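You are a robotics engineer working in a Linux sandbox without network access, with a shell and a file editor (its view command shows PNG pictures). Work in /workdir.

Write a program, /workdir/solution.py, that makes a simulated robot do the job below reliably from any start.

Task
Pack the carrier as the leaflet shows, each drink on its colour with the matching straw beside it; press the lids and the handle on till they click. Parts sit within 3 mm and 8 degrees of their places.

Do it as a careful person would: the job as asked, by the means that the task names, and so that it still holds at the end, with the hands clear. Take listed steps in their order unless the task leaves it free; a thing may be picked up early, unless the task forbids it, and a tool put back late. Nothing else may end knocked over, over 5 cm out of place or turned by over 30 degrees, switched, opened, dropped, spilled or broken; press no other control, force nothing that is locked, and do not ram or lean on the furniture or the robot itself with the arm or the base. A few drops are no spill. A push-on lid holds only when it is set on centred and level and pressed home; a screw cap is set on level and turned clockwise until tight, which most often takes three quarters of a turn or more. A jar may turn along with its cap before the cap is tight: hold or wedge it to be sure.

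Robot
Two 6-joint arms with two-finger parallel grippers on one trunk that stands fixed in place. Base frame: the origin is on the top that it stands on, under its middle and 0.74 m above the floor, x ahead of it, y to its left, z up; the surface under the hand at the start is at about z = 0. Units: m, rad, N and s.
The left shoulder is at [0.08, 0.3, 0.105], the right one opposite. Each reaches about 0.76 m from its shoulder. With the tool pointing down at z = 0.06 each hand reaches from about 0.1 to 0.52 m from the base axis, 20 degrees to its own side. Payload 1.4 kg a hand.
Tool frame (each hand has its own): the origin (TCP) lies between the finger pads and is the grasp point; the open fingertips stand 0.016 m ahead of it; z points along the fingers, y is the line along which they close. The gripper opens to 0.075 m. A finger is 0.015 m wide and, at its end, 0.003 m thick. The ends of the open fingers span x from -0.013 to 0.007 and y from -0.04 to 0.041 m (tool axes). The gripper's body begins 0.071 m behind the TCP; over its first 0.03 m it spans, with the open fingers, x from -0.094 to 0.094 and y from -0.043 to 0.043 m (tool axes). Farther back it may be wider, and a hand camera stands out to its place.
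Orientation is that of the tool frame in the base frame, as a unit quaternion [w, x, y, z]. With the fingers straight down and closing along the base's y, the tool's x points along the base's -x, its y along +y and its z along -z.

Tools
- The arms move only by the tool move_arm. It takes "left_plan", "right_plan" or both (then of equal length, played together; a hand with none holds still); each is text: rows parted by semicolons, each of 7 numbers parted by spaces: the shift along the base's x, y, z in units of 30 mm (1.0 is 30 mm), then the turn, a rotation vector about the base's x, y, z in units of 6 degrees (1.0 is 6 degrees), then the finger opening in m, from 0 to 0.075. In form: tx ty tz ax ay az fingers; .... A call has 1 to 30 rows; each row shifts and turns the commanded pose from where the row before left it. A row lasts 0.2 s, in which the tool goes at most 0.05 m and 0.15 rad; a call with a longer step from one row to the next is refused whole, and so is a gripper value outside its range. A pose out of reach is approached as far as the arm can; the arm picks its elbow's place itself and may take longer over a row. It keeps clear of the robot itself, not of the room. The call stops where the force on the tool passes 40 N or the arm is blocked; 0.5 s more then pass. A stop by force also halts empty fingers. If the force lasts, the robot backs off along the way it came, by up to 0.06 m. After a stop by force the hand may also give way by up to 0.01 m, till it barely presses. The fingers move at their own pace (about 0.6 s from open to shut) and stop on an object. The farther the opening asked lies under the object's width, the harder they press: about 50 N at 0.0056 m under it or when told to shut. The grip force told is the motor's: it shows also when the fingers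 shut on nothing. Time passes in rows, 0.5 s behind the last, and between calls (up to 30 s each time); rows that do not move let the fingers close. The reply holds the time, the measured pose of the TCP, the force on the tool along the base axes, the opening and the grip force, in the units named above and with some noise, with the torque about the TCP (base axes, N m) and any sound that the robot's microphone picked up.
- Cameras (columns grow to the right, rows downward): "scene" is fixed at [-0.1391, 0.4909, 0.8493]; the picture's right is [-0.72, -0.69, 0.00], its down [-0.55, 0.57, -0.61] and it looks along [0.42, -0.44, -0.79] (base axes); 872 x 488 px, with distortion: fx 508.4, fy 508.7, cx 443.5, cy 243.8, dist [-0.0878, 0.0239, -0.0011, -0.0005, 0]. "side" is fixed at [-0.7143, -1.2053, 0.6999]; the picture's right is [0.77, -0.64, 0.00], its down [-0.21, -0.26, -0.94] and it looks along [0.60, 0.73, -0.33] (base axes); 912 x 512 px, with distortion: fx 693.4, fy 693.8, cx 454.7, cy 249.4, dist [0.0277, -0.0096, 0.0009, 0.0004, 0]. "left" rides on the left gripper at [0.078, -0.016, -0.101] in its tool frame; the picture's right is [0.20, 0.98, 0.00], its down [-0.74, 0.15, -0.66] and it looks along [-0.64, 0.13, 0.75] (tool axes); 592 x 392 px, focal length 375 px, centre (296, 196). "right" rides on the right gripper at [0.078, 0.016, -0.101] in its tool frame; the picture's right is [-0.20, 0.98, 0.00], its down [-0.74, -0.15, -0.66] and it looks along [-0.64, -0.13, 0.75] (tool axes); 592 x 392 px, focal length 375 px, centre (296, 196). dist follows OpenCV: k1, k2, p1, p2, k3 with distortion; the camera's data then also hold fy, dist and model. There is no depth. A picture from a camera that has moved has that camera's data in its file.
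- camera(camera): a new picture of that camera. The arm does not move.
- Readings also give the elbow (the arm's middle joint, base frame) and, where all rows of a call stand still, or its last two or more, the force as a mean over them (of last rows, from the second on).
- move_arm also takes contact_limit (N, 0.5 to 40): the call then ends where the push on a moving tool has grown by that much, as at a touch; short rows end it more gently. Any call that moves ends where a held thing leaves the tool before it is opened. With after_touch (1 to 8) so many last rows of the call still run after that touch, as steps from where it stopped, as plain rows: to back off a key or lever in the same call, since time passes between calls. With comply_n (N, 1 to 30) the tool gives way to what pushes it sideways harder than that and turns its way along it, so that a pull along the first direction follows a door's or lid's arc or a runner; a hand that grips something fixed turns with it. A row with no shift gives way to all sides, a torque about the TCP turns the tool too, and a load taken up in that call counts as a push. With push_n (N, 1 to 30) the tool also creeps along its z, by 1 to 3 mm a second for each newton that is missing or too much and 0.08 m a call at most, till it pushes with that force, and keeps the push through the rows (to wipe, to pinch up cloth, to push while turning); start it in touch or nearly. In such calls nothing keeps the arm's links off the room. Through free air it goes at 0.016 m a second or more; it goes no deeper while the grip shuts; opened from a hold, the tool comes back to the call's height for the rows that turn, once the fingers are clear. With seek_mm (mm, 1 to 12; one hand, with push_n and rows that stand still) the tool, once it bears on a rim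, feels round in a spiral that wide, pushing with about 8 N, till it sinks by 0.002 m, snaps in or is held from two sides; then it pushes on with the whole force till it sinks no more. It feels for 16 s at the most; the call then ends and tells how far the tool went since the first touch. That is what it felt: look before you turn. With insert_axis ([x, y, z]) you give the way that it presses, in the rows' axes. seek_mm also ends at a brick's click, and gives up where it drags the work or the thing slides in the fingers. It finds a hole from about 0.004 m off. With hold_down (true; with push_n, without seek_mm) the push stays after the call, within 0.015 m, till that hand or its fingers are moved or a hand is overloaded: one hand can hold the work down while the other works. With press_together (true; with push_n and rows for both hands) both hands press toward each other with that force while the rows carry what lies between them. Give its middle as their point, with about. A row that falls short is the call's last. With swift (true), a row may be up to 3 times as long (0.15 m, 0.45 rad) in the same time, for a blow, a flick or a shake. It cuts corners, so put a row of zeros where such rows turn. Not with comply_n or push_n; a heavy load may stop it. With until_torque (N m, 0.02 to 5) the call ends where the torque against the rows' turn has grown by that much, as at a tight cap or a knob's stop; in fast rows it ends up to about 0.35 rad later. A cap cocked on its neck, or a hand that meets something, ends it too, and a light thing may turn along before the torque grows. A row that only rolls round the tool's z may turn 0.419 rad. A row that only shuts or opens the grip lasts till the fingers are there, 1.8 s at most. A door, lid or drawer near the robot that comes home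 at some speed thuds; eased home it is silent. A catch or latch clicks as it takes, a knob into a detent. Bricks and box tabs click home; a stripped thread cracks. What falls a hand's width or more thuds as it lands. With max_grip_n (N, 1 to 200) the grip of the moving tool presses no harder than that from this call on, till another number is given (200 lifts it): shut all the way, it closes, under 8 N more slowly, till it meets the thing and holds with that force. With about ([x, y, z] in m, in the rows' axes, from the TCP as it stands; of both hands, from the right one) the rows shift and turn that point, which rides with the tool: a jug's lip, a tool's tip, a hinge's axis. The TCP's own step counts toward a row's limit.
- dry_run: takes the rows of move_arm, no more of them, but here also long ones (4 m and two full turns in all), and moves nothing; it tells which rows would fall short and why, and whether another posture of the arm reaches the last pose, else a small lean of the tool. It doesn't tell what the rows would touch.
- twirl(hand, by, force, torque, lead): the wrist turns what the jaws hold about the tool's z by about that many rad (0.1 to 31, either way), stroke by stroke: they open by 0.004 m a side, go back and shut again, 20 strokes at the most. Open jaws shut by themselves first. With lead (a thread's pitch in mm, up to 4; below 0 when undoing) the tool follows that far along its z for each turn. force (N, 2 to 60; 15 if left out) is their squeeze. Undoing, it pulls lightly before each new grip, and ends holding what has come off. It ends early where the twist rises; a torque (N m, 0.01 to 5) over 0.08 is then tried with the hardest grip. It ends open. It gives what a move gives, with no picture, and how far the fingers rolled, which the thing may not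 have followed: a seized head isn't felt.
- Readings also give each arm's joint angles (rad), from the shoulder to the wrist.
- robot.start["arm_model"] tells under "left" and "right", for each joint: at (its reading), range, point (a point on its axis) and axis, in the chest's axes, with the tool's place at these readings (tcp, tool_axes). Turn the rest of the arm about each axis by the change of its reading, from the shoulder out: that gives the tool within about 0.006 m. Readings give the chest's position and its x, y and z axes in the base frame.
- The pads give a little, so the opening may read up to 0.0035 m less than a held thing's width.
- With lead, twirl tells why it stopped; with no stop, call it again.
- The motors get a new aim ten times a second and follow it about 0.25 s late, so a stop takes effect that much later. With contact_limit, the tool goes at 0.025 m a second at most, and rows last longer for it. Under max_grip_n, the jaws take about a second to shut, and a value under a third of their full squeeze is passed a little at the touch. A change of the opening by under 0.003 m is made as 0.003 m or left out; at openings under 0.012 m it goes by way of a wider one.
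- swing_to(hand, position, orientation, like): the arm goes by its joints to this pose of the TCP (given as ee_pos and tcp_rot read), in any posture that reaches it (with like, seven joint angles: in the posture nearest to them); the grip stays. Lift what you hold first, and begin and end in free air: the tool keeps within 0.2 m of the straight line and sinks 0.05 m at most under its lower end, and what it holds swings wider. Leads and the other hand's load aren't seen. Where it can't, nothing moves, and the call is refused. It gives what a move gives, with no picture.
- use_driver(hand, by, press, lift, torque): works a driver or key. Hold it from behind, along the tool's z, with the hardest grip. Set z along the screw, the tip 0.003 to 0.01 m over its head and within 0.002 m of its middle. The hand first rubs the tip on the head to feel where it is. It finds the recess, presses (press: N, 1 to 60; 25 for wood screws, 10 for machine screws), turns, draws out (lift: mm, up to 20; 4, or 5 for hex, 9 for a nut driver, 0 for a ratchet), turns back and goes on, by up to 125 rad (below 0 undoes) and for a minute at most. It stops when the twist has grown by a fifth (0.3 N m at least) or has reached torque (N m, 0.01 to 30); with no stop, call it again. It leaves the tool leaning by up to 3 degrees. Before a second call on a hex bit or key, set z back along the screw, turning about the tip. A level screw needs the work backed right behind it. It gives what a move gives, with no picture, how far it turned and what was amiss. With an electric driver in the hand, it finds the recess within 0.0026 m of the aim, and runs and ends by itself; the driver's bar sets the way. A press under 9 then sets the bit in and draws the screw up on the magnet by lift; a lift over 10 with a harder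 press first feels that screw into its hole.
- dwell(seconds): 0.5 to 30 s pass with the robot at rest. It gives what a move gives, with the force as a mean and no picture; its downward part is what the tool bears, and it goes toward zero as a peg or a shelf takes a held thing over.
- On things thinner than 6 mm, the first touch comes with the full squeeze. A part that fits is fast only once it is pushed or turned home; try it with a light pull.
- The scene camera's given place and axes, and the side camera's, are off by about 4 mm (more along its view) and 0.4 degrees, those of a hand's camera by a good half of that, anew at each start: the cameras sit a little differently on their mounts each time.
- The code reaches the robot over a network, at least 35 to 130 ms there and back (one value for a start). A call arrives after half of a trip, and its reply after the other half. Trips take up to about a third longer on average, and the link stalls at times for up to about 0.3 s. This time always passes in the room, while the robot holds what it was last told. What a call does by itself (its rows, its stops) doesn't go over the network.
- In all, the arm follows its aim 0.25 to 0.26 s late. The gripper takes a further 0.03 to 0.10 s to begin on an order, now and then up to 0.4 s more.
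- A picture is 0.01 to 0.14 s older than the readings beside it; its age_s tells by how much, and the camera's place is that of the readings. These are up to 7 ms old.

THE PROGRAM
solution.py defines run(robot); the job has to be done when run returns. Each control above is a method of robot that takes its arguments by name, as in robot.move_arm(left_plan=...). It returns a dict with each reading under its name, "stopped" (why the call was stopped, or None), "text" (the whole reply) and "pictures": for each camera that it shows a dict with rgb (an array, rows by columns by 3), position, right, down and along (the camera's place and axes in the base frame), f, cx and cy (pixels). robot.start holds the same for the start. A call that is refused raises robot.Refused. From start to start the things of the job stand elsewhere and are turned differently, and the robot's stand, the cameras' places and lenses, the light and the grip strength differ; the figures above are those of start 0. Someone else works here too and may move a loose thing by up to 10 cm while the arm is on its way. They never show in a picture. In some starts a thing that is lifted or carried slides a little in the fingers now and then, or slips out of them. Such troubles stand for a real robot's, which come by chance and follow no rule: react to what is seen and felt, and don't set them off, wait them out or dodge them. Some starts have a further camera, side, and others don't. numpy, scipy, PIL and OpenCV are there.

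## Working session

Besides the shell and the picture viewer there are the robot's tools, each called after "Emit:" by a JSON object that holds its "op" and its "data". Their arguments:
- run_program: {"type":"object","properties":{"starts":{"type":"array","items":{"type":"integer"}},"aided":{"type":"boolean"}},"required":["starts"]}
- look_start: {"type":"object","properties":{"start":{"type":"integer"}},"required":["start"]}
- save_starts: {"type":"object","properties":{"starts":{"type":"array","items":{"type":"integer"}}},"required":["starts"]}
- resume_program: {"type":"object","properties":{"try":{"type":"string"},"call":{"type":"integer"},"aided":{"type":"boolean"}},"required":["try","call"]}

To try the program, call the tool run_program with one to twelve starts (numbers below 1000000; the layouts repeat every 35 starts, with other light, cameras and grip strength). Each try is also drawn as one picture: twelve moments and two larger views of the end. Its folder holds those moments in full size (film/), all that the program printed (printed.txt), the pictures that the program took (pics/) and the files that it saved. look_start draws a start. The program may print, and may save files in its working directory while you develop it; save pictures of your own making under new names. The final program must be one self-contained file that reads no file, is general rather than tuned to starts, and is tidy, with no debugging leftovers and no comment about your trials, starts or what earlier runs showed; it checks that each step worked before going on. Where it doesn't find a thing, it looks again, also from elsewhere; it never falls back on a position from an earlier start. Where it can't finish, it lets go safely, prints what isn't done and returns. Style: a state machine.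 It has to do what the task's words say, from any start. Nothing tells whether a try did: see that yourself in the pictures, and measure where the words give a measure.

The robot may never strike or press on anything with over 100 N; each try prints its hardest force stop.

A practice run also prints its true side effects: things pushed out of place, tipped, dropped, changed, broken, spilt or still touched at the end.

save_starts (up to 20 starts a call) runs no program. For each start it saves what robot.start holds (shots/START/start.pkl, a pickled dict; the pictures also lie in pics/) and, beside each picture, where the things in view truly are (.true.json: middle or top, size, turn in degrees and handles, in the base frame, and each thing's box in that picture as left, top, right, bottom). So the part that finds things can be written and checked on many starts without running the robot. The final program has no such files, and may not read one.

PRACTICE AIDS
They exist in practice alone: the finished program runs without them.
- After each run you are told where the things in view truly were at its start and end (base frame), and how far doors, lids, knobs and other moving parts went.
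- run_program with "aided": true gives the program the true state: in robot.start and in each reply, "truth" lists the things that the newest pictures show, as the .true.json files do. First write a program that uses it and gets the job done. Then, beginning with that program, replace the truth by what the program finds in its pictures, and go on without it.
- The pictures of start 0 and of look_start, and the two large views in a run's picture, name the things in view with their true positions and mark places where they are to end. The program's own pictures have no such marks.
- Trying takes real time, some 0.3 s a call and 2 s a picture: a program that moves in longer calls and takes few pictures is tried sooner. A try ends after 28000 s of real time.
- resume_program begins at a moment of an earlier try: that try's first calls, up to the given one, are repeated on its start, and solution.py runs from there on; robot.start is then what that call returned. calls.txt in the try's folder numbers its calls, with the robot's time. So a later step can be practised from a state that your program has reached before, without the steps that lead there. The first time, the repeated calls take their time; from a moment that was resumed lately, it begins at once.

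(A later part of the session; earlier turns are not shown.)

```bash
cd /workdir && sed -n 1255,1470p runs/029_start125/log.txt | grep -v -E "^\s+(carrier|lid|.* drink|bottle|ice pack|handle|fingers|green straw|pink straw|blue straw) " | cut -c1-220
```

```text
     yellow straw n 72 sup 0.97 nis 1 [-0.7 -0.3 -0.1] [-0.2  0.3 -0. ]
  look 142 right 0.6s part yellow straw seen 1 true [218. 139. 131.] tilt 1 yaw -53.0 err-vs-host [-2.2 -0.2  1.1] | off [-0.3  1.8 48.9] tilt 0.6 doubt [1.5 0.9 0.2] missing [] unknown 0
     yellow straw n 72 sup 0.99 nis 1 [-0.5 -0.2 -0.1] [-0.1  0.3  0. ]
  look 143 right 0.6s part yellow straw seen 1 true [217. 136. 121.] tilt 1 yaw -53.0 err-vs-host [-1.4  0.3  0.4] | off [-0.1 -0.7 38.2] tilt 0.5 doubt [1.4 0.8 0.3] missing [] unknown 0
  settle 1 steps [0.4 1.6 2.1] [ 0.4 -0.6  0.9] -> [-0.5  0.1 -1.3] [-0.1 -0.3  0.8] 0.8
INSERT call 477 t 788 yellow straw right lean 22 grip (0, 0, 115)  op 11.2
   send 9 tcp [226.9 136.5 157.4] lag [  5.   46.1 -14.1  -5.9   4.3   2.9] F [-2.9 -7.8  0.4] op 11.2
     yellow straw n 72 sup 0.99 nis 1 [-0.3 -0.  -0.1] [-0.   0.2 -0. ]
  look 144 right 0.6s part yellow straw seen 1 true [218. 140. 118.] tilt 2 yaw -53.0 err-vs-host [-2.2 -0.   0.2] | off [-0.   2.9 35. ] tilt 0.4 doubt [1.3 0.7 0.2] missing [] unknown 0
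WITHDRAW call 479 t 790 yellow straw right lean 22 grip (0, 0, 115)  op 11.2
   send 7 tcp [228.6 137.2 171.5] lag [ -0.3  16.4 -13.   13.4   6.1   3.8] F [-0.9 -4.5 -2.3] op 11.2
SETBACK the part doesn't go in, and the other hand can't see it there
SHOW call 480 t 793 yellow straw right lean 22 grip (0, 0, 115)  op 11.2
     yellow straw n 78 sup 0.85 nis 10 [ 0.2  0.5 -0.2] [ 0.3 -0.6 -0. ]
  look 145 left 0.5s part yellow straw seen 1 true [274.  30. 181.] tilt 1 yaw -73.0 err-vs-host [-1.4 -0.4  1.3] | off [  68.8 -100.4   99.1] tilt 0.5 doubt [0.6 0.5 0.3] missing [] unknown 0
CARRY call 485 t 808 yellow straw right lean 22 grip (0, 0, 115)  op 11.2
ALIGN call 486 t 810 yellow straw right lean 22 grip (0, 0, 115)  op 11.2
     yellow straw n 72 sup 0.99 nis 0 [-0.1 -0.1 -0.1] [-0.1  0.   0. ]
  look 146 right 0.7s part yellow straw seen 1 true [219. 139. 130.] tilt 1 yaw -53.0 err-vs-host [-1.5  0.5  0.9] | off [ 1.8  2.3 47.7] tilt 0.2 doubt [0.6 0.4 0.2] missing [] unknown 0
     yellow straw n 72 sup 0.99 nis 1 [-0.1 -0.1 -0.1] [-0.1  0.1  0. ]
  look 147 right 0.7s part yellow straw seen 1 true [218. 137. 121.] tilt 1 yaw -53.0 err-vs-host [-1.6 -0.2  0.5] | off [ 1.1  0.1 38.3] tilt 0.6 doubt [0.6 0.4 0.2] missing [] unknown 0
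  settle 2 steps [-0.8  0.9  2. ] [ 0.2 -0.2  0.7] -> [-0.5 -0.2  0.7] [-0.3 -0.5  1.5] 0.8
INSERT call 491 t 816 yellow straw right lean 22 grip (0, 0, 115)  op 11.2
   send 8 tcp [225.9 134.2 157.3] lag [ 5.2 48.4 -0.3 -1.8  6.5  8.1] F [-1.6 -6.7  3.6] op 11.2
     yellow straw n 72 sup 0.99 nis 1 [-0.2 -0.2 -0.1] [-0.1  0.1  0. ]
  look 148 right 0.7s part yellow straw seen 1 true [217. 137. 118.] tilt 1 yaw -54.0 err-vs-host [-1.9  0.8  0.1] | off [-0.8  1.  34.9] tilt 0.7 doubt [0.6 0.4 0.2] missing [] unknown 0
WITHDRAW call 493 t 818 yellow straw right lean 22 grip (0, 0, 115)  op 11.2
   send 7 tcp [226.1 134.6 170.6] lag [ -1.7  22.8 -27.2  20.6   5.2   8. ] F [-2.9 -7.4 -4.1] op 11.2
ALIGN call 494 t 821 yellow straw right lean 22 grip (0, 0, 115)  op 11.2
     yellow straw n 72 sup 0.99 nis 1 [-0.8 -0.4 -0.1] [-0.2  0.4  0. ]
  look 149 right 0.7s part yellow straw seen 1 true [217. 138. 130.] tilt 2 yaw -54.0 err-vs-host [-2.   0.2  0.7] | off [-1.1  1.3 47.5] tilt 0.7 doubt [1.5 0.9 0.2] missing [] unknown 0
     yellow straw n 72 sup 0.99 nis 1 [-0.5 -0.2 -0.1] [-0.1  0.2  0. ]
  look 150 right 0.7s part yellow straw seen 1 true [217. 136. 121.] tilt 2 yaw -53.0 err-vs-host [-1.9  0.2  0.7] | off [-0.4 -0.8 38.5] tilt 0.5 doubt [1.3 0.8 0.2] missing [] unknown 0
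  settle 5 steps [0.7 1.6 1.8] [ 0.4 -0.5  0.9] -> [0.5 0.1 2.4] [ 0.1 -0.5  1.1] 1.2
INSERT call 502 t 829 yellow straw right lean 22 grip (0, 0, 115)  op 11.2
   send 8 tcp [224.7 133.7 157. ] lag [ 2.2 53.4  4.5 -1.3  6.9  3.1] F [-2.8 -7.7  2.9] op 11.2
     yellow straw n 72 sup 0.99 nis 1 [-0.3 -0.1 -0.1] [-0.1  0.1  0. ]
  look 151 right 0.6s part yellow straw seen 1 true [216. 137. 118.] tilt 2 yaw -53.0 err-vs-host [-2.   0.3 -0.2] | off [-1.6 -0.2 34.6] tilt 0.3 doubt [1.2 0.7 0.2] missing [] unknown 0
WITHDRAW call 504 t 831 yellow straw right lean 22 grip (0, 0, 115)  op 11.2
   send 7 tcp [225.5 134.6 171.9] lag [  2.9  19.8 -17.8  15.5   3.9   4.8] F [-3.  -8.9 -5.5] op 11.2
SETBACK the part doesn't go in, and the other hand can't see it there
SHOW call 505 t 834 yellow straw right lean 22 grip (0, 0, 115)  op 11.2
     yellow straw n 36 sup 0.86 nis 3 [ 1.   0.7 -0.4] [ 0.3 -0.5 -0. ]
  look 152 left 0.4s part yellow straw seen 1 true [288. -32. 192.] tilt 1 yaw -64.0 err-vs-host [-1.5  0.4  1.7] | off [  89.5 -159.1  110.5] tilt 1.0 doubt [0.6 0.5 0.3] missing [] unknown 0
CARRY call 509 t 848 yellow straw right lean 22 grip (0, 0, 115)  op 11.2
ALIGN call 510 t 851 yellow straw right lean 22 grip (0, 0, 115) SPOT op 11.2
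     yellow straw n 73 sup 1.00 nis 1 [-0.2 -0.3 -0.4] [-0.1  0.   0. ]
  look 153 right 0.4s part yellow straw seen 1 true [ 470. -130.  126.] tilt 1 yaw -76.0 err-vs-host [-3.9 -1.   0.6] | off [-1.8  1.1 48.5] tilt 0.5 doubt [4.5 3.2 0.5] missing [] unknown 0
     yellow straw n 72 sup 1.00 nis 1 [-0.1 -0.2 -0.3] [-0. -0.  0.]
  look 154 right 0.4s part yellow straw seen 1 true [ 470. -130.  117.] tilt 1 yaw -76.0 err-vs-host [-4.3 -0.9  0.6] | off [-0.7  1.5 39.5] tilt 0.6 doubt [4.5 3.2 0.4] missing [] unknown 0
  settle 1 steps [ 1.6 -0.8  0.8] [ 0.1 -0.3  0.6] -> [ 0.6  0.  -0.1] [ 0.  -0.2  0.5] 0.8
INSERT call 514 t 855 yellow straw right lean 22 grip (0, 0, 115) SPOT op 11.2
   send 8 tcp [ 476.9 -134.1  147.5] lag [  1.7  42.9   8.8 -10.3   6.7  -1.5] F [-5.  -2.8  4.3] op 11.2
   send 15 tcp [ 481.  -129.2  147.1] lag [ -3.4  26.3  39.3  -5.5 -16.1  -9.5] F [ 3.7  1.6 10. ] op 11.2
     yellow straw n 72 sup 0.97 nis 7 [-0.6 -1.5  0. ] [-0.6  0.4 -0. ]
  look 155 right 0.4s part yellow straw seen 1 true [ 473. -126.  108.] tilt 3 yaw -78.0 err-vs-host [-0.1  3.4  0.1] | off [11.  13.4 30.3] tilt 5.2 doubt [4.4 3.2 0.6] missing [] unknown 0
WITHDRAW call 517 t 861 yellow straw right lean 22 grip (0, 0, 115) SPOT op 11.2
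   send 7 tcp [ 481.  -128.   166.3] lag [  2.6  19.9 -23.   19.   -4.5  -1.4] F [-7.  -2.6 -4.5] op 11.2
ALIGN call 518 t 864 yellow straw right lean 22 grip (0, 0, 115) SPOT op 11.2
     yellow straw n 72 sup 0.96 nis 8 [-0.6 -1.7  0.1] [-0.7  0.3  0. ]
  look 156 right 0.4s part yellow straw seen 1 true [ 473. -126.  126.] tilt 3 yaw -78.0 err-vs-host [-0.1  3.5  0.5] | off [11.3 13.6 48.7] tilt 5.3 doubt [4.4 3.2 0.6] missing [] unknown 0
     yellow straw n 72 sup 0.96 nis 7 [-0.5 -1.4  0.1] [-0.5  0.3  0. ]
  look 157 right 0.4s part yellow straw seen 1 true [ 467. -134.  117.] tilt 7 yaw -79.0 err-vs-host [-0.2  3.2  0.3] | off [ 0.7  1.8 39.3] tilt 1.0 doubt [4.5 3.2 0.4] missing [] unknown 0
     yellow straw n 63 sup 0.98 nis 5 [-13.8  -9.2   1.4] [-4.6  7.   0.1]
  SHIFT yellow straw held [-13.8  -9.2   0.9] [-4.5  6.9  0. ]
  look 158 left 0.3s part yellow straw seen 1 true [ 467. -134.  118.] tilt 7 yaw -79.0 err-vs-host [-3.5 -0.6 -0.9] | off [-9.7 -9.9 39.6] tilt 7.2 doubt [4.6 4.1 2. ] missing [] unknown 0
  settle 12 steps [10.5 10.6  0.7] [ 6.  -5.4  0.3] -> [-0.2 -0.7 -1.8] [ 2.8 -3.7 -1.3] 3.3
WITHDRAW call 538 t 891 yellow straw right lean 22 grip (0, 0, 115) SPOT op 10.8
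   send 3 tcp [ 486.6 -129.   167.7] lag [  3.7  16.3 -16.3  17.1  10.9   1.1] F [-8.  -1.3 -3.7] op 10.8
ALIGN call 539 t 892 yellow straw right lean 22 grip (0, 0, 115) SPOT op 10.8
     yellow straw n 72 sup 1.00 nis 2 [-0.   0.5  0.9] [ 0.3 -0.2  0.1]
  look 159 right 0.4s part yellow straw seen 1 true [ 478. -127.  127.] tilt 4 yaw -78.0 err-vs-host [-4.1  0.   0.8] | off [ 3.6  2.6 49.8] tilt 3.0 doubt [4.5 3.3 0.8] missing [] unknown 0
     yellow straw n 70 sup 1.00 nis 3 [0.2 0.  0.4] [ 0.1 -0.3  0.1]
  look 160 right 0.4s part yellow straw seen 1 true [ 471. -130.  118.] tilt 0 yaw -78.0 err-vs-host [-4.  -0.1  0.1] | off [ 1.3  2.4 40.1] tilt 1.3 doubt [4.5 3.2 0.6] missing [] unknown 0
     yellow straw n 61 sup 0.87 nis 9 [ 0.9  0.8 -1.3] [ 0.2  0.2 -0.1]
  look 161 left 0.3s part yellow straw seen 1 true [ 471. -130.  118.] tilt 1 yaw -78.0 err-vs-host [-3.6  0.2 -0.5] | off [ 1.7  3.  39.4] tilt 1.4 doubt [4.4 3.2 0.6] missing [] unknown 0
  settle 4 steps [ 0.4 -3.4  0.9] [-0.2  0.4 -0.5] -> [-0.7  0.2  1.1] [-0.   0.3  1.3] 1.0
INSERT call 551 t 915 yellow straw right lean 22 grip (0, 0, 115) SPOT op 10.8
   send 8 tcp [ 480.3 -136.4  140. ] lag [-2.4 20.4  4.  -0.8 -4.   9. ] F [-1.   0.7  1.6] op 10.8
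   send 12 tcp [ 478.6 -135.7  117.8] lag [  2.7 -27.9  24.1 -22.6  13.6  -8.4] F [6.1 1.7 2.8] op 10.8
  look 162 right 0.3s part yellow straw seen 0 true [ 472. -132.   78.] tilt 1 yaw -79.0 err-vs-host [-4.   0.7 -0.4] | off [ 1.   0.3 -0.5] tilt 0.2 doubt [4.5 3.2 0.6] missing [] unknown 0
RELEASE call 554 t 920 yellow straw right lean 22 grip (0, 0, 115) SPOT op 10.8
   send 1 tcp [ 478.4 -135.   115.5] lag [  2.7 -27.8  15.2 -13.5  13.6  -8.4] F [5.7 1.8 1.6] op 31.0
   send 11 tcp [ 457.2 -155.6  165.9] lag [ -4.7 -21.1 -27.2  23.4  13.7  -9.2] F [ 0.4  1.9 -3.6] op 31.0
CHECK call 556 t 924 yellow straw right lean 22 grip (0, 0, 115) SPOT op 31.0
```

```bash
cd /workdir && cat src/p7_pilot.py; cat tail.py; cat rp.py; cat an67.py
```

```text
# ---------------------------------------------------------------- moving by the belief

FAST, LADEN, SLOW = 0.16, 0.11, 0.04
LANDING_NOISE = np.array([2.0, 2.5, 3.0, 3.0, 2.5, 2.5]) / 1000
SMALLEST_STEP = np.array([4, 4, 8, 6, 4, 4]) / 1000
JOINT_SETS = np.array(list(itertools.product((0, 1), repeat=6)))[1:]


def best_joint_steps(rates, error):
    """The joint steps that leave the least error, given that a joint can't step finely and lands roughly."""
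    designs = rates * JOINT_SETS[:, None]
    steps = np.linalg.solve(designs.swapaxes(1, 2) @ designs + np.eye(6) / 0.03 ** 2, (error @ designs)[..., None])[..., 0]
    steps = np.sign(steps) * np.maximum(np.abs(steps), SMALLEST_STEP) * JOINT_SETS
    costs = ((steps @ rates.T - error) ** 2).sum(1) + JOINT_SETS @ (norm(rates, axis=0) * LANDING_NOISE) ** 2
    return steps[costs.argmin()]


class Pilot:
    """Moves the arms to true poses, as far as the belief knows them."""

    def __init__(self, belief):
        self.belief = belief
        self.floor = TALLEST      # ways are kept over this height

    def load(self, arm):
        return next((thing for thing in self.belief.things if thing.parent is arm), None)

    def space(self, arm, droop=0.0):
        return Space(self.belief, arm, arm.opening, self.load(arm), floor=self.floor, droop=droop)

    def travel(self, arm, goal):
        """Goes to a posture round all obstacles. False if there is no way."""
        load = self.load(arm)
        route = self.space(arm, load.kind.droop if load else 0.0).route(self.belief.joints(arm), goal)
        for posture in [] if route is None else route:
            arm.follow([self.belief.readings(arm, posture)], LADEN if load else FAST)
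        return route is not None

    def slide(self, arm, tool, speed=SLOW):
        """Moves the tool in a straight line to a pose, or as far as it reaches."""
        start = self.belief.where(arm)
        tools = start @ step(np.linspace(0, 1, 7)[1:, None] * twist_of(inverse(start) @ tool))
        path = backward(inverse(self.belief.base(arm)) @ tools)
        path = path[np.isfinite(path).all(1)]
        if len(path):
            arm.follow(self.belief.readings(arm, path), speed)

    def ease(self, arm, shift):
        """Shifts the tool by so much, or as far as the room round it doesn't get tighter."""
        space = self.space(arm)
        q = space.joints(pose(np.linspace(0, 1, 25)[:, None] * shift) @ self.belief.where(arm))
        q = q[np.logical_and.accumulate(np.isfinite(q).all(1))]
        if len(q):
            gaps = space.clearance(q)
            with contextlib.suppress(FellShort):
                self.slide(arm, space.tools(q[np.logical_and.accumulate(gaps >= min(gaps[0] - 3 * MM, 2 * MM))][-1]))

    def levers(self, arm, point):
        """How each joint shifts a point of the tool and turns the tool, in the table's axes."""
        at = apply(self.belief.where(arm), np.array([point]))[0]
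        return adjoint(pose(-at)) @ self.belief.rates(arm)[:, self.belief.slots[arm][OFFSET]]

    def dip(self, arm, point, depth):
        """Lowers a point of the tool by the shoulder alone. The other joints stay stuck, so it doesn't wander sideways."""
        arm.follow([arm.q - depth / self.levers(arm, point)[2, 1] * np.eye(6)[1]], SLOW / 2)

    def before_dip(self, arm, tool, point, depth):
        """The pose from which a dip of that depth ends at the tool pose given."""
        at, lever = pose(apply(tool, np.array([point]))[0]), self.levers(arm, point)[:, 1]
        return at @ step(depth * lever / lever[2]) @ inverse(at) @ tool

    def error(self, arm, tool, point):
        """The shift of a point of the tool and the turn, in the table's axes, that lead to a pose."""
        now = self.belief.where(arm)
        return np.r_[((tool - now) @ [*point, 1])[:3], twist_of(tool @ inverse(now))[3:]]

    def settle(self, arm, tool, point, scale, tries=8):
        """Creeps until the error, multiplied by the matrix `scale`, is under one. Returns what is left of it."""
        for attempt in range(tries + 1):
            error = scale @ self.error(arm, tool, point)
            if norm(error) < 1 + 0.06 * attempt or attempt == tries:
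                return norm(error)
            arm.creep(best_joint_steps(scale @ self.levers(arm, point), error))

    def strain(self, arm, point, force):
        """How far the joints' aims have to lead for a point of the tool to bear on something with a force (N, table's axes)."""
        return force @ self.levers(arm, point)[:3] / STIFFNESS

    def park(self, arm):
        return np.abs(self.belief.joints(arm) - PARKED[arm.side]).max() < 0.15 or self.travel(arm, PARKED[arm.side])

    def inspect(self, arms, targets, distances, weights=None, shuns=None):
        """Has the best placed of the arms look at the target points. Returns that arm and its picture, or None."""
        weights = np.ones(len(targets)) if weights is None else weights
        choices = [(share, arm, q) for arm in arms for share, q in self.space(arm).viewpoints(targets, weights, distances, shuns)[:3]]
        for _, arm, q in sorted(choices, key=lambda choice: -choice[0]):
            if self.travel(arm, q):
                return arm, self.belief.look(arm)
        return None


import os,sys,traceback,types
STOP_STEP=99;MAX_REC=4;RESUME=None;HOOK=lambda *a:0
class Spy:
    def __init__(s,robot):
        s.r=robot;s.Refused=robot.Refused;s.start=robot.start;s.n=0;s.truth=[];s.t=0;s.calls=[];s.F=0
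    def __getattr__(s,k):
        f=getattr(s.r,k)
        def g(**kw):
            s.n+=1;r=f(**kw)
            if 'time' in r:s.t=r['time']
            if r.get('pictures'):s.truth=r.get('truth') or [];s.pic=r['pictures']
            if k!='camera':
                s.F=np.array(r[(kw.get('hand') or next(x for x in kw if x.endswith('_plan'))[:-5])+'_wrist_force'])
                ex=[l for l in r['text'].split('\n') if l.strip() and 'stops so far' not in l and not l.split(':')[0].replace('left_','').replace('right_','') in('time','ee_pos','tcp_rot','wrist_force','mean force','wrist_torque','opening','gripper_force','joint angles','elbow','head pan, tilt','chest position','chest axes') and 'joints allow' not in l]
                if ex or r['stopped']:LOG('   TEXT',r['stopped'],ex)
            return r
        return g
_lf=None
def LOG(*a):
    global _lf
    if _lf is None:_lf=open('log.txt','w')
    _lf.write(' '.join(str(x) for x in a)+'\n');_lf.flush()
class Pk(pickle.Pickler):
    def persistent_id(s,o):
        if isinstance(o,Spy):return 'robot'
        if isinstance(o,Kind):return 'kind:'+o.name+':'+str(o.solids[0].colour)
        if isinstance(o,type) and o.__name__ in OWN:return 'cls:'+o.__name__
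OWN=('Job','Task','Thing','Arm','Belief','Pilot','Plan','Grip','Solid','Seat')
def save(job,name,**kw):
    with open(name,'wb') as f:Pk(f).dump(dict(job=job,**kw))
def load(name,robot=None):
    K={'kind:'+t.kind.name+':'+str(t.kind.solids[0].colour):t.kind for t in leaflet()[0]}
    class U(pickle.Unpickler):
        def persistent_load(s,p):return robot if p=='robot' else globals()[p[4:]] if p.startswith('cls:') else K[p]
    return U(open(name,'rb')).load()
Pk.reducer_override=lambda s,o:(_new,(type(o),),o.__dict__) if type(o).__name__ in OWN and not isinstance(o,type) else NotImplemented
import copyreg;_new=copyreg.__newobj__
def run(robot):
    spy=Spy(robot);os.makedirs('ov',exist_ok=True);os.makedirs('st',exist_ok=True);state=State.RAISE
    if RESUME:
        LOG('resume')
        d=load(RESUME,spy);job=d['job'];state=State[d['state']];spy.n=d['n']
    else: job=Job(spy)
    b=job.belief;_look=Belief.look;trace_absorb(LOG)
    def rel(t,h):
        x,y=nearest(b,t,spy.truth),nearest(b,h,spy.truth)
        return None if x[0] is None or y[0] is None else (x[1]-y[1])*1000
    def look(s,arm):
        t0=time.process_time();_shoot=arm.shoot
        def shoot():
            p=_shoot();del arm.shoot;save(job,'st/look%03d.pkl'%(s.looks+1),side=arm.side,pic={k:v for k,v in p.items()},truth=spy.truth,n=spy.n);return p
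        arm.shoot=shoot;v=_look(s,arm);cv2.imwrite('ov/%03d.jpg'%s.looks,overlay(s,arm,v),[1,92]);o=''
        if job.part is not None and job.part.local is not None:
            x,e=nearest(b,job.part,spy.truth);o='part %s seen %d'%(job.part.name,job.part.seen_at==s.looks)
            if x:o+=' true %s tilt %s yaw %s err-vs-host %s'%(np.array(x['centre'])*1000,x['tilt'],x['yaw'],rel(job.part,job.task.seat.host))
            if job.part.parent is not None:
                L=inverse(b.where(job.goal))@b.where(job.part);o+=' | off %s tilt %.1f doubt %s'%(L[:3,3]*1000,b.offset(job.part,job.goal)[2]/DEG,b.doubt(job.part,job.goal.host)[:3]*1000)
        LOG('  look',s.looks,arm.side,'%.1fs'%(time.process_time()-t0),o,'missing',[t.name for t in s.known() if t.missing],'unknown',sum(t.local is None for t in s.things));return v
    Belief.look=look
    _sight=Belief.sight
    def sight(s,view,arm,t):
        w0=inverse(s.where(t.parent))@s.where(t);_sight(s,view,arm,t);d=twist_of(inverse(w0)@inverse(s.where(t.parent))@s.where(t))
        if t.sightings>3 and (norm(d[:3])>4*MM or norm(d[3:5])>3*DEG):LOG('  SHIFT',t.name,'held' if isinstance(t.parent,Arm) else 'seat' if t.parent else 'table',d[:3]*1000,d[3:]/DEG)
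    Belief.sight=sight
    _settle=Pilot.settle
    def settle(s,arm,tool,point,scale,*a,**k):
        n=spy.n;e0=s.error(arm,tool,point);r=_settle(s,arm,tool,point,scale,*a,**k);e=s.error(arm,tool,point)
        LOG('  settle %d steps'%(spy.n-n),e0[:3]*1000,e0[3:]/DEG,'->',e[:3]*1000,e[3:]/DEG,'%.1f'%r);return r
    Pilot.settle=settle
    _send=Arm.send
    def send(a,aims,**k):
        q0=a.q.copy()
        try:_send(a,aims,**k)
        finally:
            spy.calls.append(dict(n=spy.n,side=a.side,q0=q0,q=a.q.copy(),aim=a.aim.copy(),rows=len(aims),F=spy.F,op=a.opening,state=cur[0]))
            if cur[0] in('TOUCH','PRESS','INSERT','LIFT','RELEASE','WITHDRAW'):LOG('   send',len(aims),'tcp',b.where(a)[:3,3]*1000,'lag',(a.aim-a.q)*1000,'F',spy.F,'op %.1f'%(a.opening*1000))
    Arm.send=send;cur=['']
    def wrap(st):
        f=getattr(Job,'on_'+st.name.lower())
        def g(s):
            cur[0]=st.name;save(job,'st/%04d_%s.pkl'%(spy.n,st.name),state=st.name,n=spy.n);HOOK(s,st,spy)
            LOG(st.name,'call',spy.n,'t %.0f'%spy.t,(s.task.name+' '+s.arm.side+' lean %.0f grip %s %s op %.1f'%(np.degrees(np.arctan2(-s.plan.hold[2,0],-s.plan.hold[2,2])),s.plan.grip and s.plan.grip.point,'' if s.goal is s.task.seat else 'SPOT',s.arm.opening*1000)) if s.task and s.plan else '')
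            if st is State.APPROACH and s.task.step>STOP_STEP:return State.DONE
            return f(s)
        setattr(Job,'on_'+st.name.lower(),g)
    for st in State:
        if st is not State.DONE:wrap(st)
    _sb=Job.setback
    def sb(s,why,*a):LOG('SETBACK',why);return _sb(s,why,*a)
    Job.setback=sb
    _r=Job.on_recover;cnt=[0]
    def rec(s):
        cnt[0]+=1
        return State.DONE if cnt[0]>MAX_REC else _r(s)
    Job.on_recover=rec
    try:job.run(state)
    except Exception:LOG(traceback.format_exc());print(traceback.format_exc()[-600:])
    pickle.dump(spy.calls,open('calls.pkl','wb'));print('done',sum(job.done(t) for t in job.tasks),'calls',spy.n,'looks',b.looks)
# replay a run's looks with the current vision code.  python rp.py run [v] ; import for helpers
from dev import source
import glob,sys,os
exec(source(9));exec(open('devlib.py').read());exec(open('tail.py').read())
def events(run):
    E=[]
    for f in sorted(glob.glob(f'runs/{run}/st/*.pkl')):
        nm=os.path.basename(f)
        if nm.startswith('look') or nm.split('_')[1][:-4] in('LIFT','RELEASE'):
            d=load(f);d['name']=nm;E.append(d)
    return sorted(E,key=lambda d:(d['n'],'state' in d))
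def replay(run,upto=10**9):
    E=events(run);j0=E[0]['job'];arms=j0.arms;things,tasks=leaflet();b=Belief(arms,things);N={t.name:t for t in things}
    for d in E:
        j=d['job']
        for a,o in zip(arms,j.arms):a.q,a.aim,a.opening=o.q.copy(),o.aim.copy(),o.opening
        part=task=None
        if j.part is not None and j.part.local is not None:
            part=N[j.part.name];task=next(t for t in tasks if t.name==j.task.name)
            if part.kind is LID:
                c=[t for t in b.known() if t.kind is LID];part=min(c,key=lambda t:norm(b.where(t)[:3,3]-j.belief.where(j.part)[:3,3])) if c else None
            task.part=part
        if 'state' in d:
            arm=arms[j.arms.index(j.arm)]
            if part is None or part.local is None:continue
            if d['state']=='LIFT':b.take(part,arm,j.plan.grip);b.leave_stand(part)
            else:b.give(part,task.host,task.local)
            continue
        arm=next(a for a in arms if a.side==d['side']);arm.shoot=lambda:d['pic'];b.heed=[part,b.carrier]
        if b.looks>=upto:return
        v=b.look(arm);yield d,b,arm,v,part,task
def true_pose(x):return pose(x['centre'][:2]+[x['foot_top_z'][0]],[0,0,x['yaw']*DEG])
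if __name__=='__main__':
    run=sys.argv[1];V=len(sys.argv)>2
    if V:trace_absorb()
    os.makedirs(f'runs/rp/ov',exist_ok=True);U=[];M={};errs={}
    for d,b,arm,v,part,task in replay(run):
        cv2.imwrite('runs/rp/ov/%03d.jpg'%b.looks,overlay(b,arm,v),[1,92]);U.append(sum(t.local is None for t in b.things))
        for t in b.known():
            if t.missing:M.setdefault(t.name,[]).append(b.looks)
        o=''
        if part is not None and part.local is not None and isinstance(part.parent,Arm) and norm((inverse(b.where(task.host)@task.local)@b.where(part))[:2,3])<.02:
            x,y=nearest(b,part,d['truth']),nearest(b,task.host,d['truth'])
            if x[0] and y[0]:e=(x[1]-y[1])*1000;errs.setdefault(part.kind.name,[]).append(np.r_[e,np.degrees(np.arccos(b.where(part)[2,2]))-x[0]['tilt'],b.looks]);o=e
        if V:print('look',b.looks,arm.side,part and part.name,o,[t.name for t in b.known() if t.missing])
    print(run,'unknown',U[:U.index(0)+1] if 0 in U else U[:35],[t.name for t in b.things if t.local is None],'missing',M)
    for k,e in errs.items():e=np.array(e);print('  ',k,len(e),'mean',e.mean(0)[:4],'rms',np.sqrt((e**2).mean(0))[:4],'worst',e[norm(e[:,:2],axis=1).argmax()])
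from rp import *
import sys,glob,time
def fake(self,path,speed,rest=1): self.q=np.array(path[-1]);self.aim=self.q.copy()
Arm.follow=fake
n=[0]
def lk(self,arm): n[0]+=1; return None
Belief.look=lk
for f in sys.argv[1:]:
    job=load(f)['job']; b=job.belief; t=time.time()
    job.look_from_aside(); here=job.seen_from_aside
    q0=job.arm.q.copy(); job.seen_from_aside=False
    job.on_show()
    print(f[5:],job.part.name,job.arm.side,'at seat',here,'| moved',not np.allclose(q0,job.arm.q),'seen',job.seen_from_aside,np.round(b.where(job.part)[:3,3],2),'%.0fs'%(time.time()-t),flush=True)
```

```bash
cd /workdir && cat src/p2_parts.py; grep -n -A22 "def feel_rim" src/p5_belief.py; grep -n -A12 "def doubt" src/p5_belief.py; cat ed.py; cat chk.py
```

```text
# ---------------------------------------------------------------- the hand and the parts (mm)

OPEN = 0.075
CAMERA_PLACE, CAMERA_ALONG = np.array([0.078, -0.0162, -0.101]), unit(np.array([-0.6427, 0.1332, 0.7544]))
FINGER_CUTS = [(14.9, 6.4, -4.2, 0, 2.8), (2.2, 7.5, -15.9, 0, 2.9), (-12.7, 6.9, -29.2, 0.8, 7.4), (-55.1, 6.8, -66.2, 3.2, 25.2),
               (-71, 7.5, -66, 3.2, 24.8)]
HEEL_CUTS = [(-24, -30, -46, 1, 12), (-49, -30, -95, 3, 24), (-71, -30, -95, 3, 25)]


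def camera_mount(side):
    mirror = [1, 1 if side == "left" else -1, 1]
    along = CAMERA_ALONG * mirror
    right = unit(np.cross(UP, along)) * -1
    return frame(right, np.cross(along, right), along, CAMERA_PLACE * mirror)


def finger(sign, cuts):
    """A piece of a finger, from cuts (z, x near, x far, y inner, y outer)."""
    return Solid([(x, sign * y, z) for z, *xs, inner, outer in cuts for x in xs for y in (inner, outer)], "grey")


def palm(side):
    """Rail, motor, the camera's strut and the camera."""
    y = -16 if side == "left" else 16
    rail = Solid([(x, side_y, z) for x, z in ((-95, -105), (-95, -69), (9, -66), (4, -105)) for side_y in (-45, 45)])
    return [rail, lathe([(33, -100), (33, -190)], at=(-44, 0)),
            block((-20, y - 8, -125), (70, y + 8, -103)), block((60, y - 16, -124), (95, y + 16, -85), 5)]


FINGERS = {sign: [finger(sign, cuts) for cuts in (FINGER_CUTS[:3], FINGER_CUTS[2:])] for sign in (-1, 1)}
HEELS = {sign: finger(sign, HEEL_CUTS) for sign in (-1, 1)}
PALMS = {side: palm(side) for side in JOINT_SIGN}

COLOURS = {"green": (1, 1), "blue": (1, -1), "yellow": (-1, -1), "pink": (-1, 1)}
FLOOR, TRAY = 7.7, 3.0
WELLS = {colour: (61 * x, 43 * y) for colour, (x, y) in COLOURS.items()}
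SOCKETS = {colour: (111 * x, 66 * y) for colour, (x, y) in COLOURS.items()}
RIMS = ([((*at, 26.7), (26.7, 26.7), 26.7) for at in WELLS.values()] + [((*at, 43), (9.1, 9.1), 9.1) for at in SOCKETS.values()]
        + [((107, 0, 22.6), (17.1, 17.1), 17.1), ((0, 0, 24.7), (14.1, 38.1), 5.5)] + [((0, y, 22.8), (9.95, 8.9), 5.2) for y in (-68, 68)])


def ring(middle, half, rounding):
    x, y, z = middle
    points = loop((x, y, 0), np.add(half, 1), rounding + 1)[0] / MM
    return Solid(np.vstack([points, points + z * UP]))


@dataclass(eq=False)
class Grip:
    """A place to hold a part (mm), the axis that the fingers close along, the width there, and how much it is disliked."""
    point: tuple
    axis: np.ndarray
    width: float
    cost: float = 0.0


@dataclass(eq=False)
class Kind:
    """A sort of part. Its frame has the origin under its middle and z up; the first solid is the one searched for."""
    name: str
    solids: list
    grips: list = field(default_factory=list)
    round: bool = True
    squeeze: float = 25.0                        # N
    max_tilt: float = 50 * DEG                   # while carried
    easy_lean: float = 35 * DEG                  # of the hand that holds it
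    depth: float = 0.0                           # how far it goes down into its seat
    droop: float = 0.0                           # how far it can slide down in the fingers and still be held
    press: float = 0.0                           # N to press it home, if it clicks
    crown: float = 0.0                           # the height of a flat top that shut fingertips can press on
    topples: bool = True                         # when it is dropped
    stand: list = field(default_factory=list)    # the sleeves it is handed out in
    rims: dict = field(default_factory=dict)     # level edges that are no part of its silhouette
    marks: dict = field(default_factory=dict)    # points of another colour

    def __post_init__(self):
        self.skin = np.vstack([solid.skin for solid in self.solids])
        self.foot = self.skin[self.skin[:, 2] < 25 * MM]
        fallen = about(Y_AXIS, 90 * DEG)
        self.fallen = pose(-apply(fallen, self.skin)[:, 2].min() * UP) @ fallen


def circles(*rings):
    """Points and outward normals of level circles, each given as (radius, height)."""
    return [np.vstack(column) for column in zip(*(loop((0, 0, z), (r, r), r) for r, z in rings))]


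def drink(colour):
    solids = [lathe([(21.5, 1.1), (26.5, 76)], colour, "plain"), lathe([(26.5, 76), (27, 81.4)]), lathe([(20, 80), (23, 85)])]
    rims = {"plain": circles((26.1, 81.4)), "richer": circles((22.2, 21.2), (24.1, 51.15)), "paler": circles((22.9, 33.6), (24.8, 62.55))}
    return Kind("drink", solids, [Grip((0, 0, 72), Y_AXIS, 52)], squeeze=30, max_tilt=12 * DEG, depth=19 * MM, droop=18 * MM, rims=rims)


def straw(colour):
    return Kind("straw", [lathe([(6, 0), (6, 150)], colour)], [Grip((0, 0, z), Y_AXIS, 12, (z - 70) / 100) for z in (70, 85, 100, 115, 135)],
                squeeze=15, depth=35.3 * MM, stand=[lathe([(9.9, 0.3), (9.9, 30.2)], "grey")])


LID = Kind("lid", [lathe([(29.6, 0), (29.6, 8.3)], "white", "grey"), lathe([(21, 8), (17.8, 22.2)], "white", "grey")],
           [Grip((0, 0, z), Y_AXIS, 39, (z - 25) / 10) for z in (26.3, 28)], easy_lean=28 * DEG, depth=6 * MM, press=32, topples=False,
           rims={"lit face": circles((17.8, 22.2), (29.7, 8.1))})
BOTTLE = Kind("bottle", [lathe([(14, 0), (14, 51), (10.5, 59)], "brown", "plain"), lathe([(9, 59.6), (9, 70.6), (7.8, 71.8)], "white", "grey")],
              [Grip((0, 0, 43), Y_AXIS, 28), Grip((0, 0, 53), Y_AXIS, 28, 0.4), Grip((0, 0, 76), Y_AXIS, 18, 1.4)], depth=15 * MM)
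PACK = Kind("ice pack", [block((-11.2, -35.3, 0), (11.2, 35.3, 70), 5.5, "blue")],
            [Grip((0, 0, z), X_AXIS, 22, (z - 58) / 20) for z in (58, 68)] + [Grip((0, 0, 45), Y_AXIS, 70.6, 4.0)], round=False, depth=17 * MM)
HANDLE = Kind("handle", [block((-9.2, -75, 125), (9.2, 75, 142.5), 5.3, "orange")]
              + [block((-7, y - 6, 0), (7, y + 6, 132), (2, 2, 0), "orange") for y in (-68, 68)],
              [Grip((0, y, 134), X_AXIS, 18, (y / 35) ** 2) for y in (0, -25, 25, -50, 50)] + [Grip((0, y, 134), UP, 17, 1 + (y / 35) ** 2) for y in (0, -30, 30)],
              round=False, squeeze=200, depth=15 * MM, press=34, crown=142.5 * MM,
              stand=[block((-11, y - 10, 0), (11, y + 10, 13)) for y in (-68, 68)])
CARRIER = Kind("carrier", [block((-129, -84, 0), (129, 84, 21.5), (11, 11, 0), "teal", "")] + [ring(*rim) for rim in RIMS], round=False,
               rims={"rim": [np.vstack(column) for column in zip(*(loop(*rim) for rim in RIMS))], "teal": loop((0, 0, 22), (128.6, 83.6), 11)},
               marks={colour: loop((*at, FLOOR), (8, 8), 8)[0] for colour, at in WELLS.items()})


174:    def feel_rim(self, thing, seat):
175-        """Takes in that a held part which didn't go in bears on its seat's rim, and may have turned in the fingers."""
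176-        to_part = adjoint(inverse(thing.local))
177-        self.loosen(thing, to_part @ spread(0, (0, 1.0, 0)) @ to_part.T)
178-        rates = (adjoint(inverse(self.where(thing))) @ (self.rates(thing) - self.rates(seat.host)))[2]
179-        miss = seat.depth - self.offset(thing, seat)[1]
180-        if abs(miss) < 3.5 * MM:
181-            gain = self.covariance @ rates / (rates @ self.covariance @ rates + (0.4 * MM) ** 2)
182-            self.state += gain * miss
183-            self.covariance -= np.outer(gain, rates @ self.covariance)
184-
185-    def give(self, thing, seat):
186-        """Leaves a part that has been let go in a seat."""
187-        turn = inverse(self.where(seat)) @ self.where(thing)
188-        self.put(thing, seat.host, seat.local @ about(UP, np.pi * (turn[0, 0] < 0)), self.seat_play(thing) * (1 if seat.host else 9))
189-
190-    @staticmethod
191-    def seat_play(thing):
192-        return spread((0.7, 0.7, 0.3), (0.4, 0.4, 0 if thing.kind.round else 0.5))
193-
194-    def offset(self, thing, seat):
195-        """How a part lies off a seat: sideways, upward and tilted."""
196-        here, there = self.where(thing), self.where(seat)
141:    def doubt(self, thing, other):
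142-        """Standard deviations of a part's pose relative to another node, in the part's own frame."""
143-        rates = adjoint(inverse(self.where(thing))) @ (self.rates(thing) - self.rates(other))
144-        return np.sqrt(np.diag(rates @ self.covariance @ rates.T).clip(0))
145-
146-    def put(self, thing, parent, local, covariance):
147-        thing.parent, thing.local, thing.missing = parent, local, False
148-        self.state[thing.slot] = self.covariance[thing.slot] = self.covariance[:, thing.slot] = 0
149-        self.loosen(thing, covariance)
150-
151-    def loosen(self, thing, covariance):
152-        self.covariance[np.ix_(thing.slot, thing.slot)] += covariance
153-
def sub(f,*pairs):
    import glob
    p=glob.glob(f'/workdir/src/{f}*')[0] if f[0]=='p' and f[1].isdigit() else '/workdir/'+f;s=open(p).read()
    for a,b in zip(pairs[::2],pairs[1::2]):
        assert s.count(a)==1,(s.count(a),a[:80]);s=s.replace(a,b)
    open(p,'w').write(s)
def cut(f,start,end,new):
    import glob
    p=glob.glob(f'/workdir/src/{f}*')[0] if f[0]=='p' and f[1].isdigit() else '/workdir/'+f;s=open(p).read()
    assert s.count(start)==1,(s.count(start),start);i=s.index(start);j=len(s) if end is None else s.index(end,i+1);open(p,'w').write(s[:i]+new+s[j:])
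import numpy as np,sys
# start: carrier x y yaw | 4 drinks | 4 straws | pack x y yaw | bottle | lids | handle x y yaw   (mm)
def check(text):
    for line in text.strip().splitlines():
        n,rest=line.split(':'); g=[np.array(p.split(),float) for p in rest.split('|')]
        c,d,s,p,b,l,h=g; a=np.radians(c[2]); R=np.array([[np.cos(a),-np.sin(a)],[np.sin(a),np.cos(a)]])
        loc=lambda v:(v.reshape(-1,2)-c[:2])@R
        sg=np.array([(1,1),(1,-1),(-1,-1),(-1,1)])
        D,S=loc(d),loc(s)
        e=lambda P,at:np.linalg.norm(np.abs(P)-at,axis=1)
        lids=[np.linalg.norm(d.reshape(-1,2)-x,axis=1).min() for x in l.reshape(-1,2)]
        ang=lambda y:abs((y-c[2]+90)%180-90)
        print(n,'drink %.1f straw %.1f pack %.1f bottle %.1f lid %.1f handle %.1f mm; turn %.0f %.0f deg'%(e(D,(61,43)).max(),np.nanmax(e(S,(111,66))),np.linalg.norm(loc(p[:2])),np.linalg.norm(loc(b)-(107,0)),max(lids),np.linalg.norm(loc(h[:2])),ang(p[2]),ang(h[2])),
              'corners',''.join('+' if x>0 else '-' for x in D.ravel()),'straws match',bool(np.all((np.sign(D)==np.sign(S))|np.isnan(S))))
if __name__=='__main__': check(sys.stdin.read())
```

```bash
cd /workdir && sed -n 1150,1256p runs/029_start125/log.txt | grep -v -E "^\s+(lid|.* drink|bottle|ice pack|handle|fingers|green straw|pink straw|blue straw) " | cut -c1-200 | tail -60; ls runs/029_start125/st | grep -v look | sed -n 130,175p | tr '\n' ' '
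```

```text
     yellow straw n 72 sup 0.97 nis 1 [-0.7 -0.2 -0.1] [-0.1  0.3  0. ]
  look 135 right 0.6s part yellow straw seen 1 true [217. 138. 131.] tilt 1 yaw -53.0 err-vs-host [-1.4 -0.2  0.2] | off [-0.7 -0.4 48. ] tilt 0.8 doubt [1.9 1.  0.3] missing [] unknown 0
     carrier n 127 sup 0.94 nis 1 [ 0.1 -0.3 -0.2] [-0.   0.  -0.1]
     yellow straw n 72 sup 0.99 nis 1 [-0.5 -0.1 -0.1] [-0.1  0.3  0. ]
  look 136 right 0.6s part yellow straw seen 1 true [217. 136. 121.] tilt 2 yaw -52.0 err-vs-host [-1.5 -0.2  0.3] | off [-0.  -1.2 38.1] tilt 0.5 doubt [1.6 0.9 0.3] missing [] unknown 0
  settle 2 steps [0.4 2.1 2.2] [ 0.4 -0.6  0.5] -> [-0.1  0.3  0. ] [-0.  -0.6  1. ] 0.6
INSERT call 457 t 752 yellow straw right lean 22 grip (0, 0, 115)  op 11.2
   send 8 tcp [227.  136.7 157.4] lag [ 5.1 43.2 -5.7 -4.5 -3.4  8.1] F [-2.4 -9.4  0.2] op 11.2
     carrier n 125 sup 0.92 nis 7 [-0.6 -0.1 -0.6] [-0.  -0.   0.1]
     yellow straw n 71 sup 0.99 nis 0 [-0.4 -0.1 -0.1] [-0.   0.2 -0. ]
  look 137 right 0.6s part yellow straw seen 1 true [218. 140. 118.] tilt 2 yaw -53.0 err-vs-host [-1.7  0.6  0. ] | off [ 0.   3.6 34.8] tilt 0.6 doubt [1.5 0.8 0.3] missing [] unknown 0
WITHDRAW call 459 t 754 yellow straw right lean 22 grip (0, 0, 115)  op 11.2
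   send 7 tcp [228.4 136.  171.2] lag [ -0.3  24.8 -25.7  17.9  -3.1   8.2] F [-3.2 -8.7 -6. ] op 11.2
SETBACK the part doesn't go in, and the other hand can't see it there
SHOW call 460 t 757 yellow straw right lean 22 grip (0, 0, 115)  op 11.2
     carrier n 92 sup 0.98 nis 6 [-0.8 -0.9 -0.1] [-0.1  0.1 -0.1]
     yellow straw n 75 sup 0.81 nis 6 [ 0.8  1.2 -0.3] [ 0.6 -0.9 -0. ]
  look 138 left 0.4s part yellow straw seen 1 true [257.  -9. 188.] tilt 1 yaw -68.0 err-vs-host [-1.6  0.   1.7] | off [  56.4 -140.4  106.5] tilt 0.8 doubt [0.6 0.6 0.4] missing [] unknown 0
CARRY call 464 t 770 yellow straw right lean 22 grip (0, 0, 115)  op 11.2
ALIGN call 465 t 773 yellow straw right lean 22 grip (0, 0, 115)  op 11.2
     carrier n 134 sup 0.93 nis 1 [0.  0.1 0.3] [ 0.1 -0.  -0. ]
     yellow straw n 72 sup 0.99 nis 1 [-0.2 -0.2 -0.1] [-0.1  0.1  0. ]
  look 139 right 0.6s part yellow straw seen 1 true [218. 136. 129.] tilt 0 yaw -52.0 err-vs-host [-2.   0.4  1. ] | off [ 0.5 -1.6 46.8] tilt 0.3 doubt [0.7 0.5 0.3] missing [] unknown 0
     carrier n 127 sup 0.94 nis 2 [ 0.6 -0.4  0.1] [-0.  -0.  -0.1]
     yellow straw n 72 sup 0.99 nis 1 [-0.2 -0.2 -0.1] [-0.1  0.1  0. ]
  look 140 right 0.6s part yellow straw seen 1 true [218. 135. 121.] tilt 1 yaw -52.0 err-vs-host [-2.2  0.7  0.8] | off [ 0.7 -1.1 38.6] tilt 0.6 doubt [0.7 0.5 0.3] missing [] unknown 0
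  settle 2 steps [-0.3  2.   1.7] [ 0.2 -0.2  0.4] -> [-0.3  0.4  0.7] [-0.1 -0.4  1.3] 0.7
INSERT call 470 t 778 yellow straw right lean 22 grip (0, 0, 115)  op 11.2
   send 8 tcp [227.7 135.  157.2] lag [ -0.1  46.  -11.9  -4.    6.4   8.9] F [-4.4 -8.6  0.1] op 11.2
     carrier n 132 sup 0.94 nis 3 [-0.3 -0.3 -0.4] [-0.1 -0.   0. ]
     yellow straw n 72 sup 0.97 nis 1 [-0.1 -0.1 -0.1] [-0.1  0.1  0. ]
  look 141 right 0.6s part yellow straw seen 1 true [218. 139. 118.] tilt 1 yaw -53.0 err-vs-host [-1.8  0.4  0.1] | off [ 0.1  2.6 34.9] tilt 0.7 doubt [0.7 0.5 0.3] missing [] unknown 0
WITHDRAW call 472 t 781 yellow straw right lean 22 grip (0, 0, 115)  op 11.2
   send 7 tcp [227.2 135.7 171.9] lag [ -0.8  21.2 -17.4  12.6   6.1   8.8] F [-3.2 -9.2 -5. ] op 11.2
ALIGN call 473 t 783 yellow straw right lean 22 grip (0, 0, 115)  op 11.2
     carrier n 132 sup 0.93 nis 2 [0.4 0.  0.2] [-0.  -0.1  0. ]
0324_SURVEY.pkl 0331_GRASP.pkl 0336_LIFT.pkl 0338_CARRY.pkl 0340_ALIGN.pkl 0355_INSERT.pkl 0358_RELEASE.pkl 0360_CHECK.pkl 0361_APPROACH.pkl 0361_CHOOSE.pkl 0361_SURVEY.pkl 0368_GRASP.pkl 0372_LIFT.pkl 0374_CARRY.pkl 0375_ALIGN.pkl 0387_INSERT.pkl 0390_RELEASE.pkl 0392_CHECK.pkl 0393_APPROACH.pkl 0393_CHOOSE.pkl 0393_SURVEY.pkl 0400_GRASP.pkl 0404_LIFT.pkl 0406_CARRY.pkl 0409_ALIGN.pkl 0420_INSERT.pkl 0423_RELEASE.pkl 0425_CHECK.pkl 0426_APPROACH.pkl 0426_CHOOSE.pkl 0426_SURVEY.pkl 0434_GRASP.pkl 0440_LIFT.pkl 0442_CARRY.pkl 0444_ALIGN.pkl 0449_INSERT.pkl 0451_WITHDRAW.pkl 0452_ALIGN.pkl 0457_INSERT.pkl 0459_WITHDRAW.pkl 0460_SHOW.pkl 0464_CARRY.pkl 0465_ALIGN.pkl 0470_INSERT.pkl 0472_WITHDRAW.pkl 0473_ALIGN.pkl 
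```

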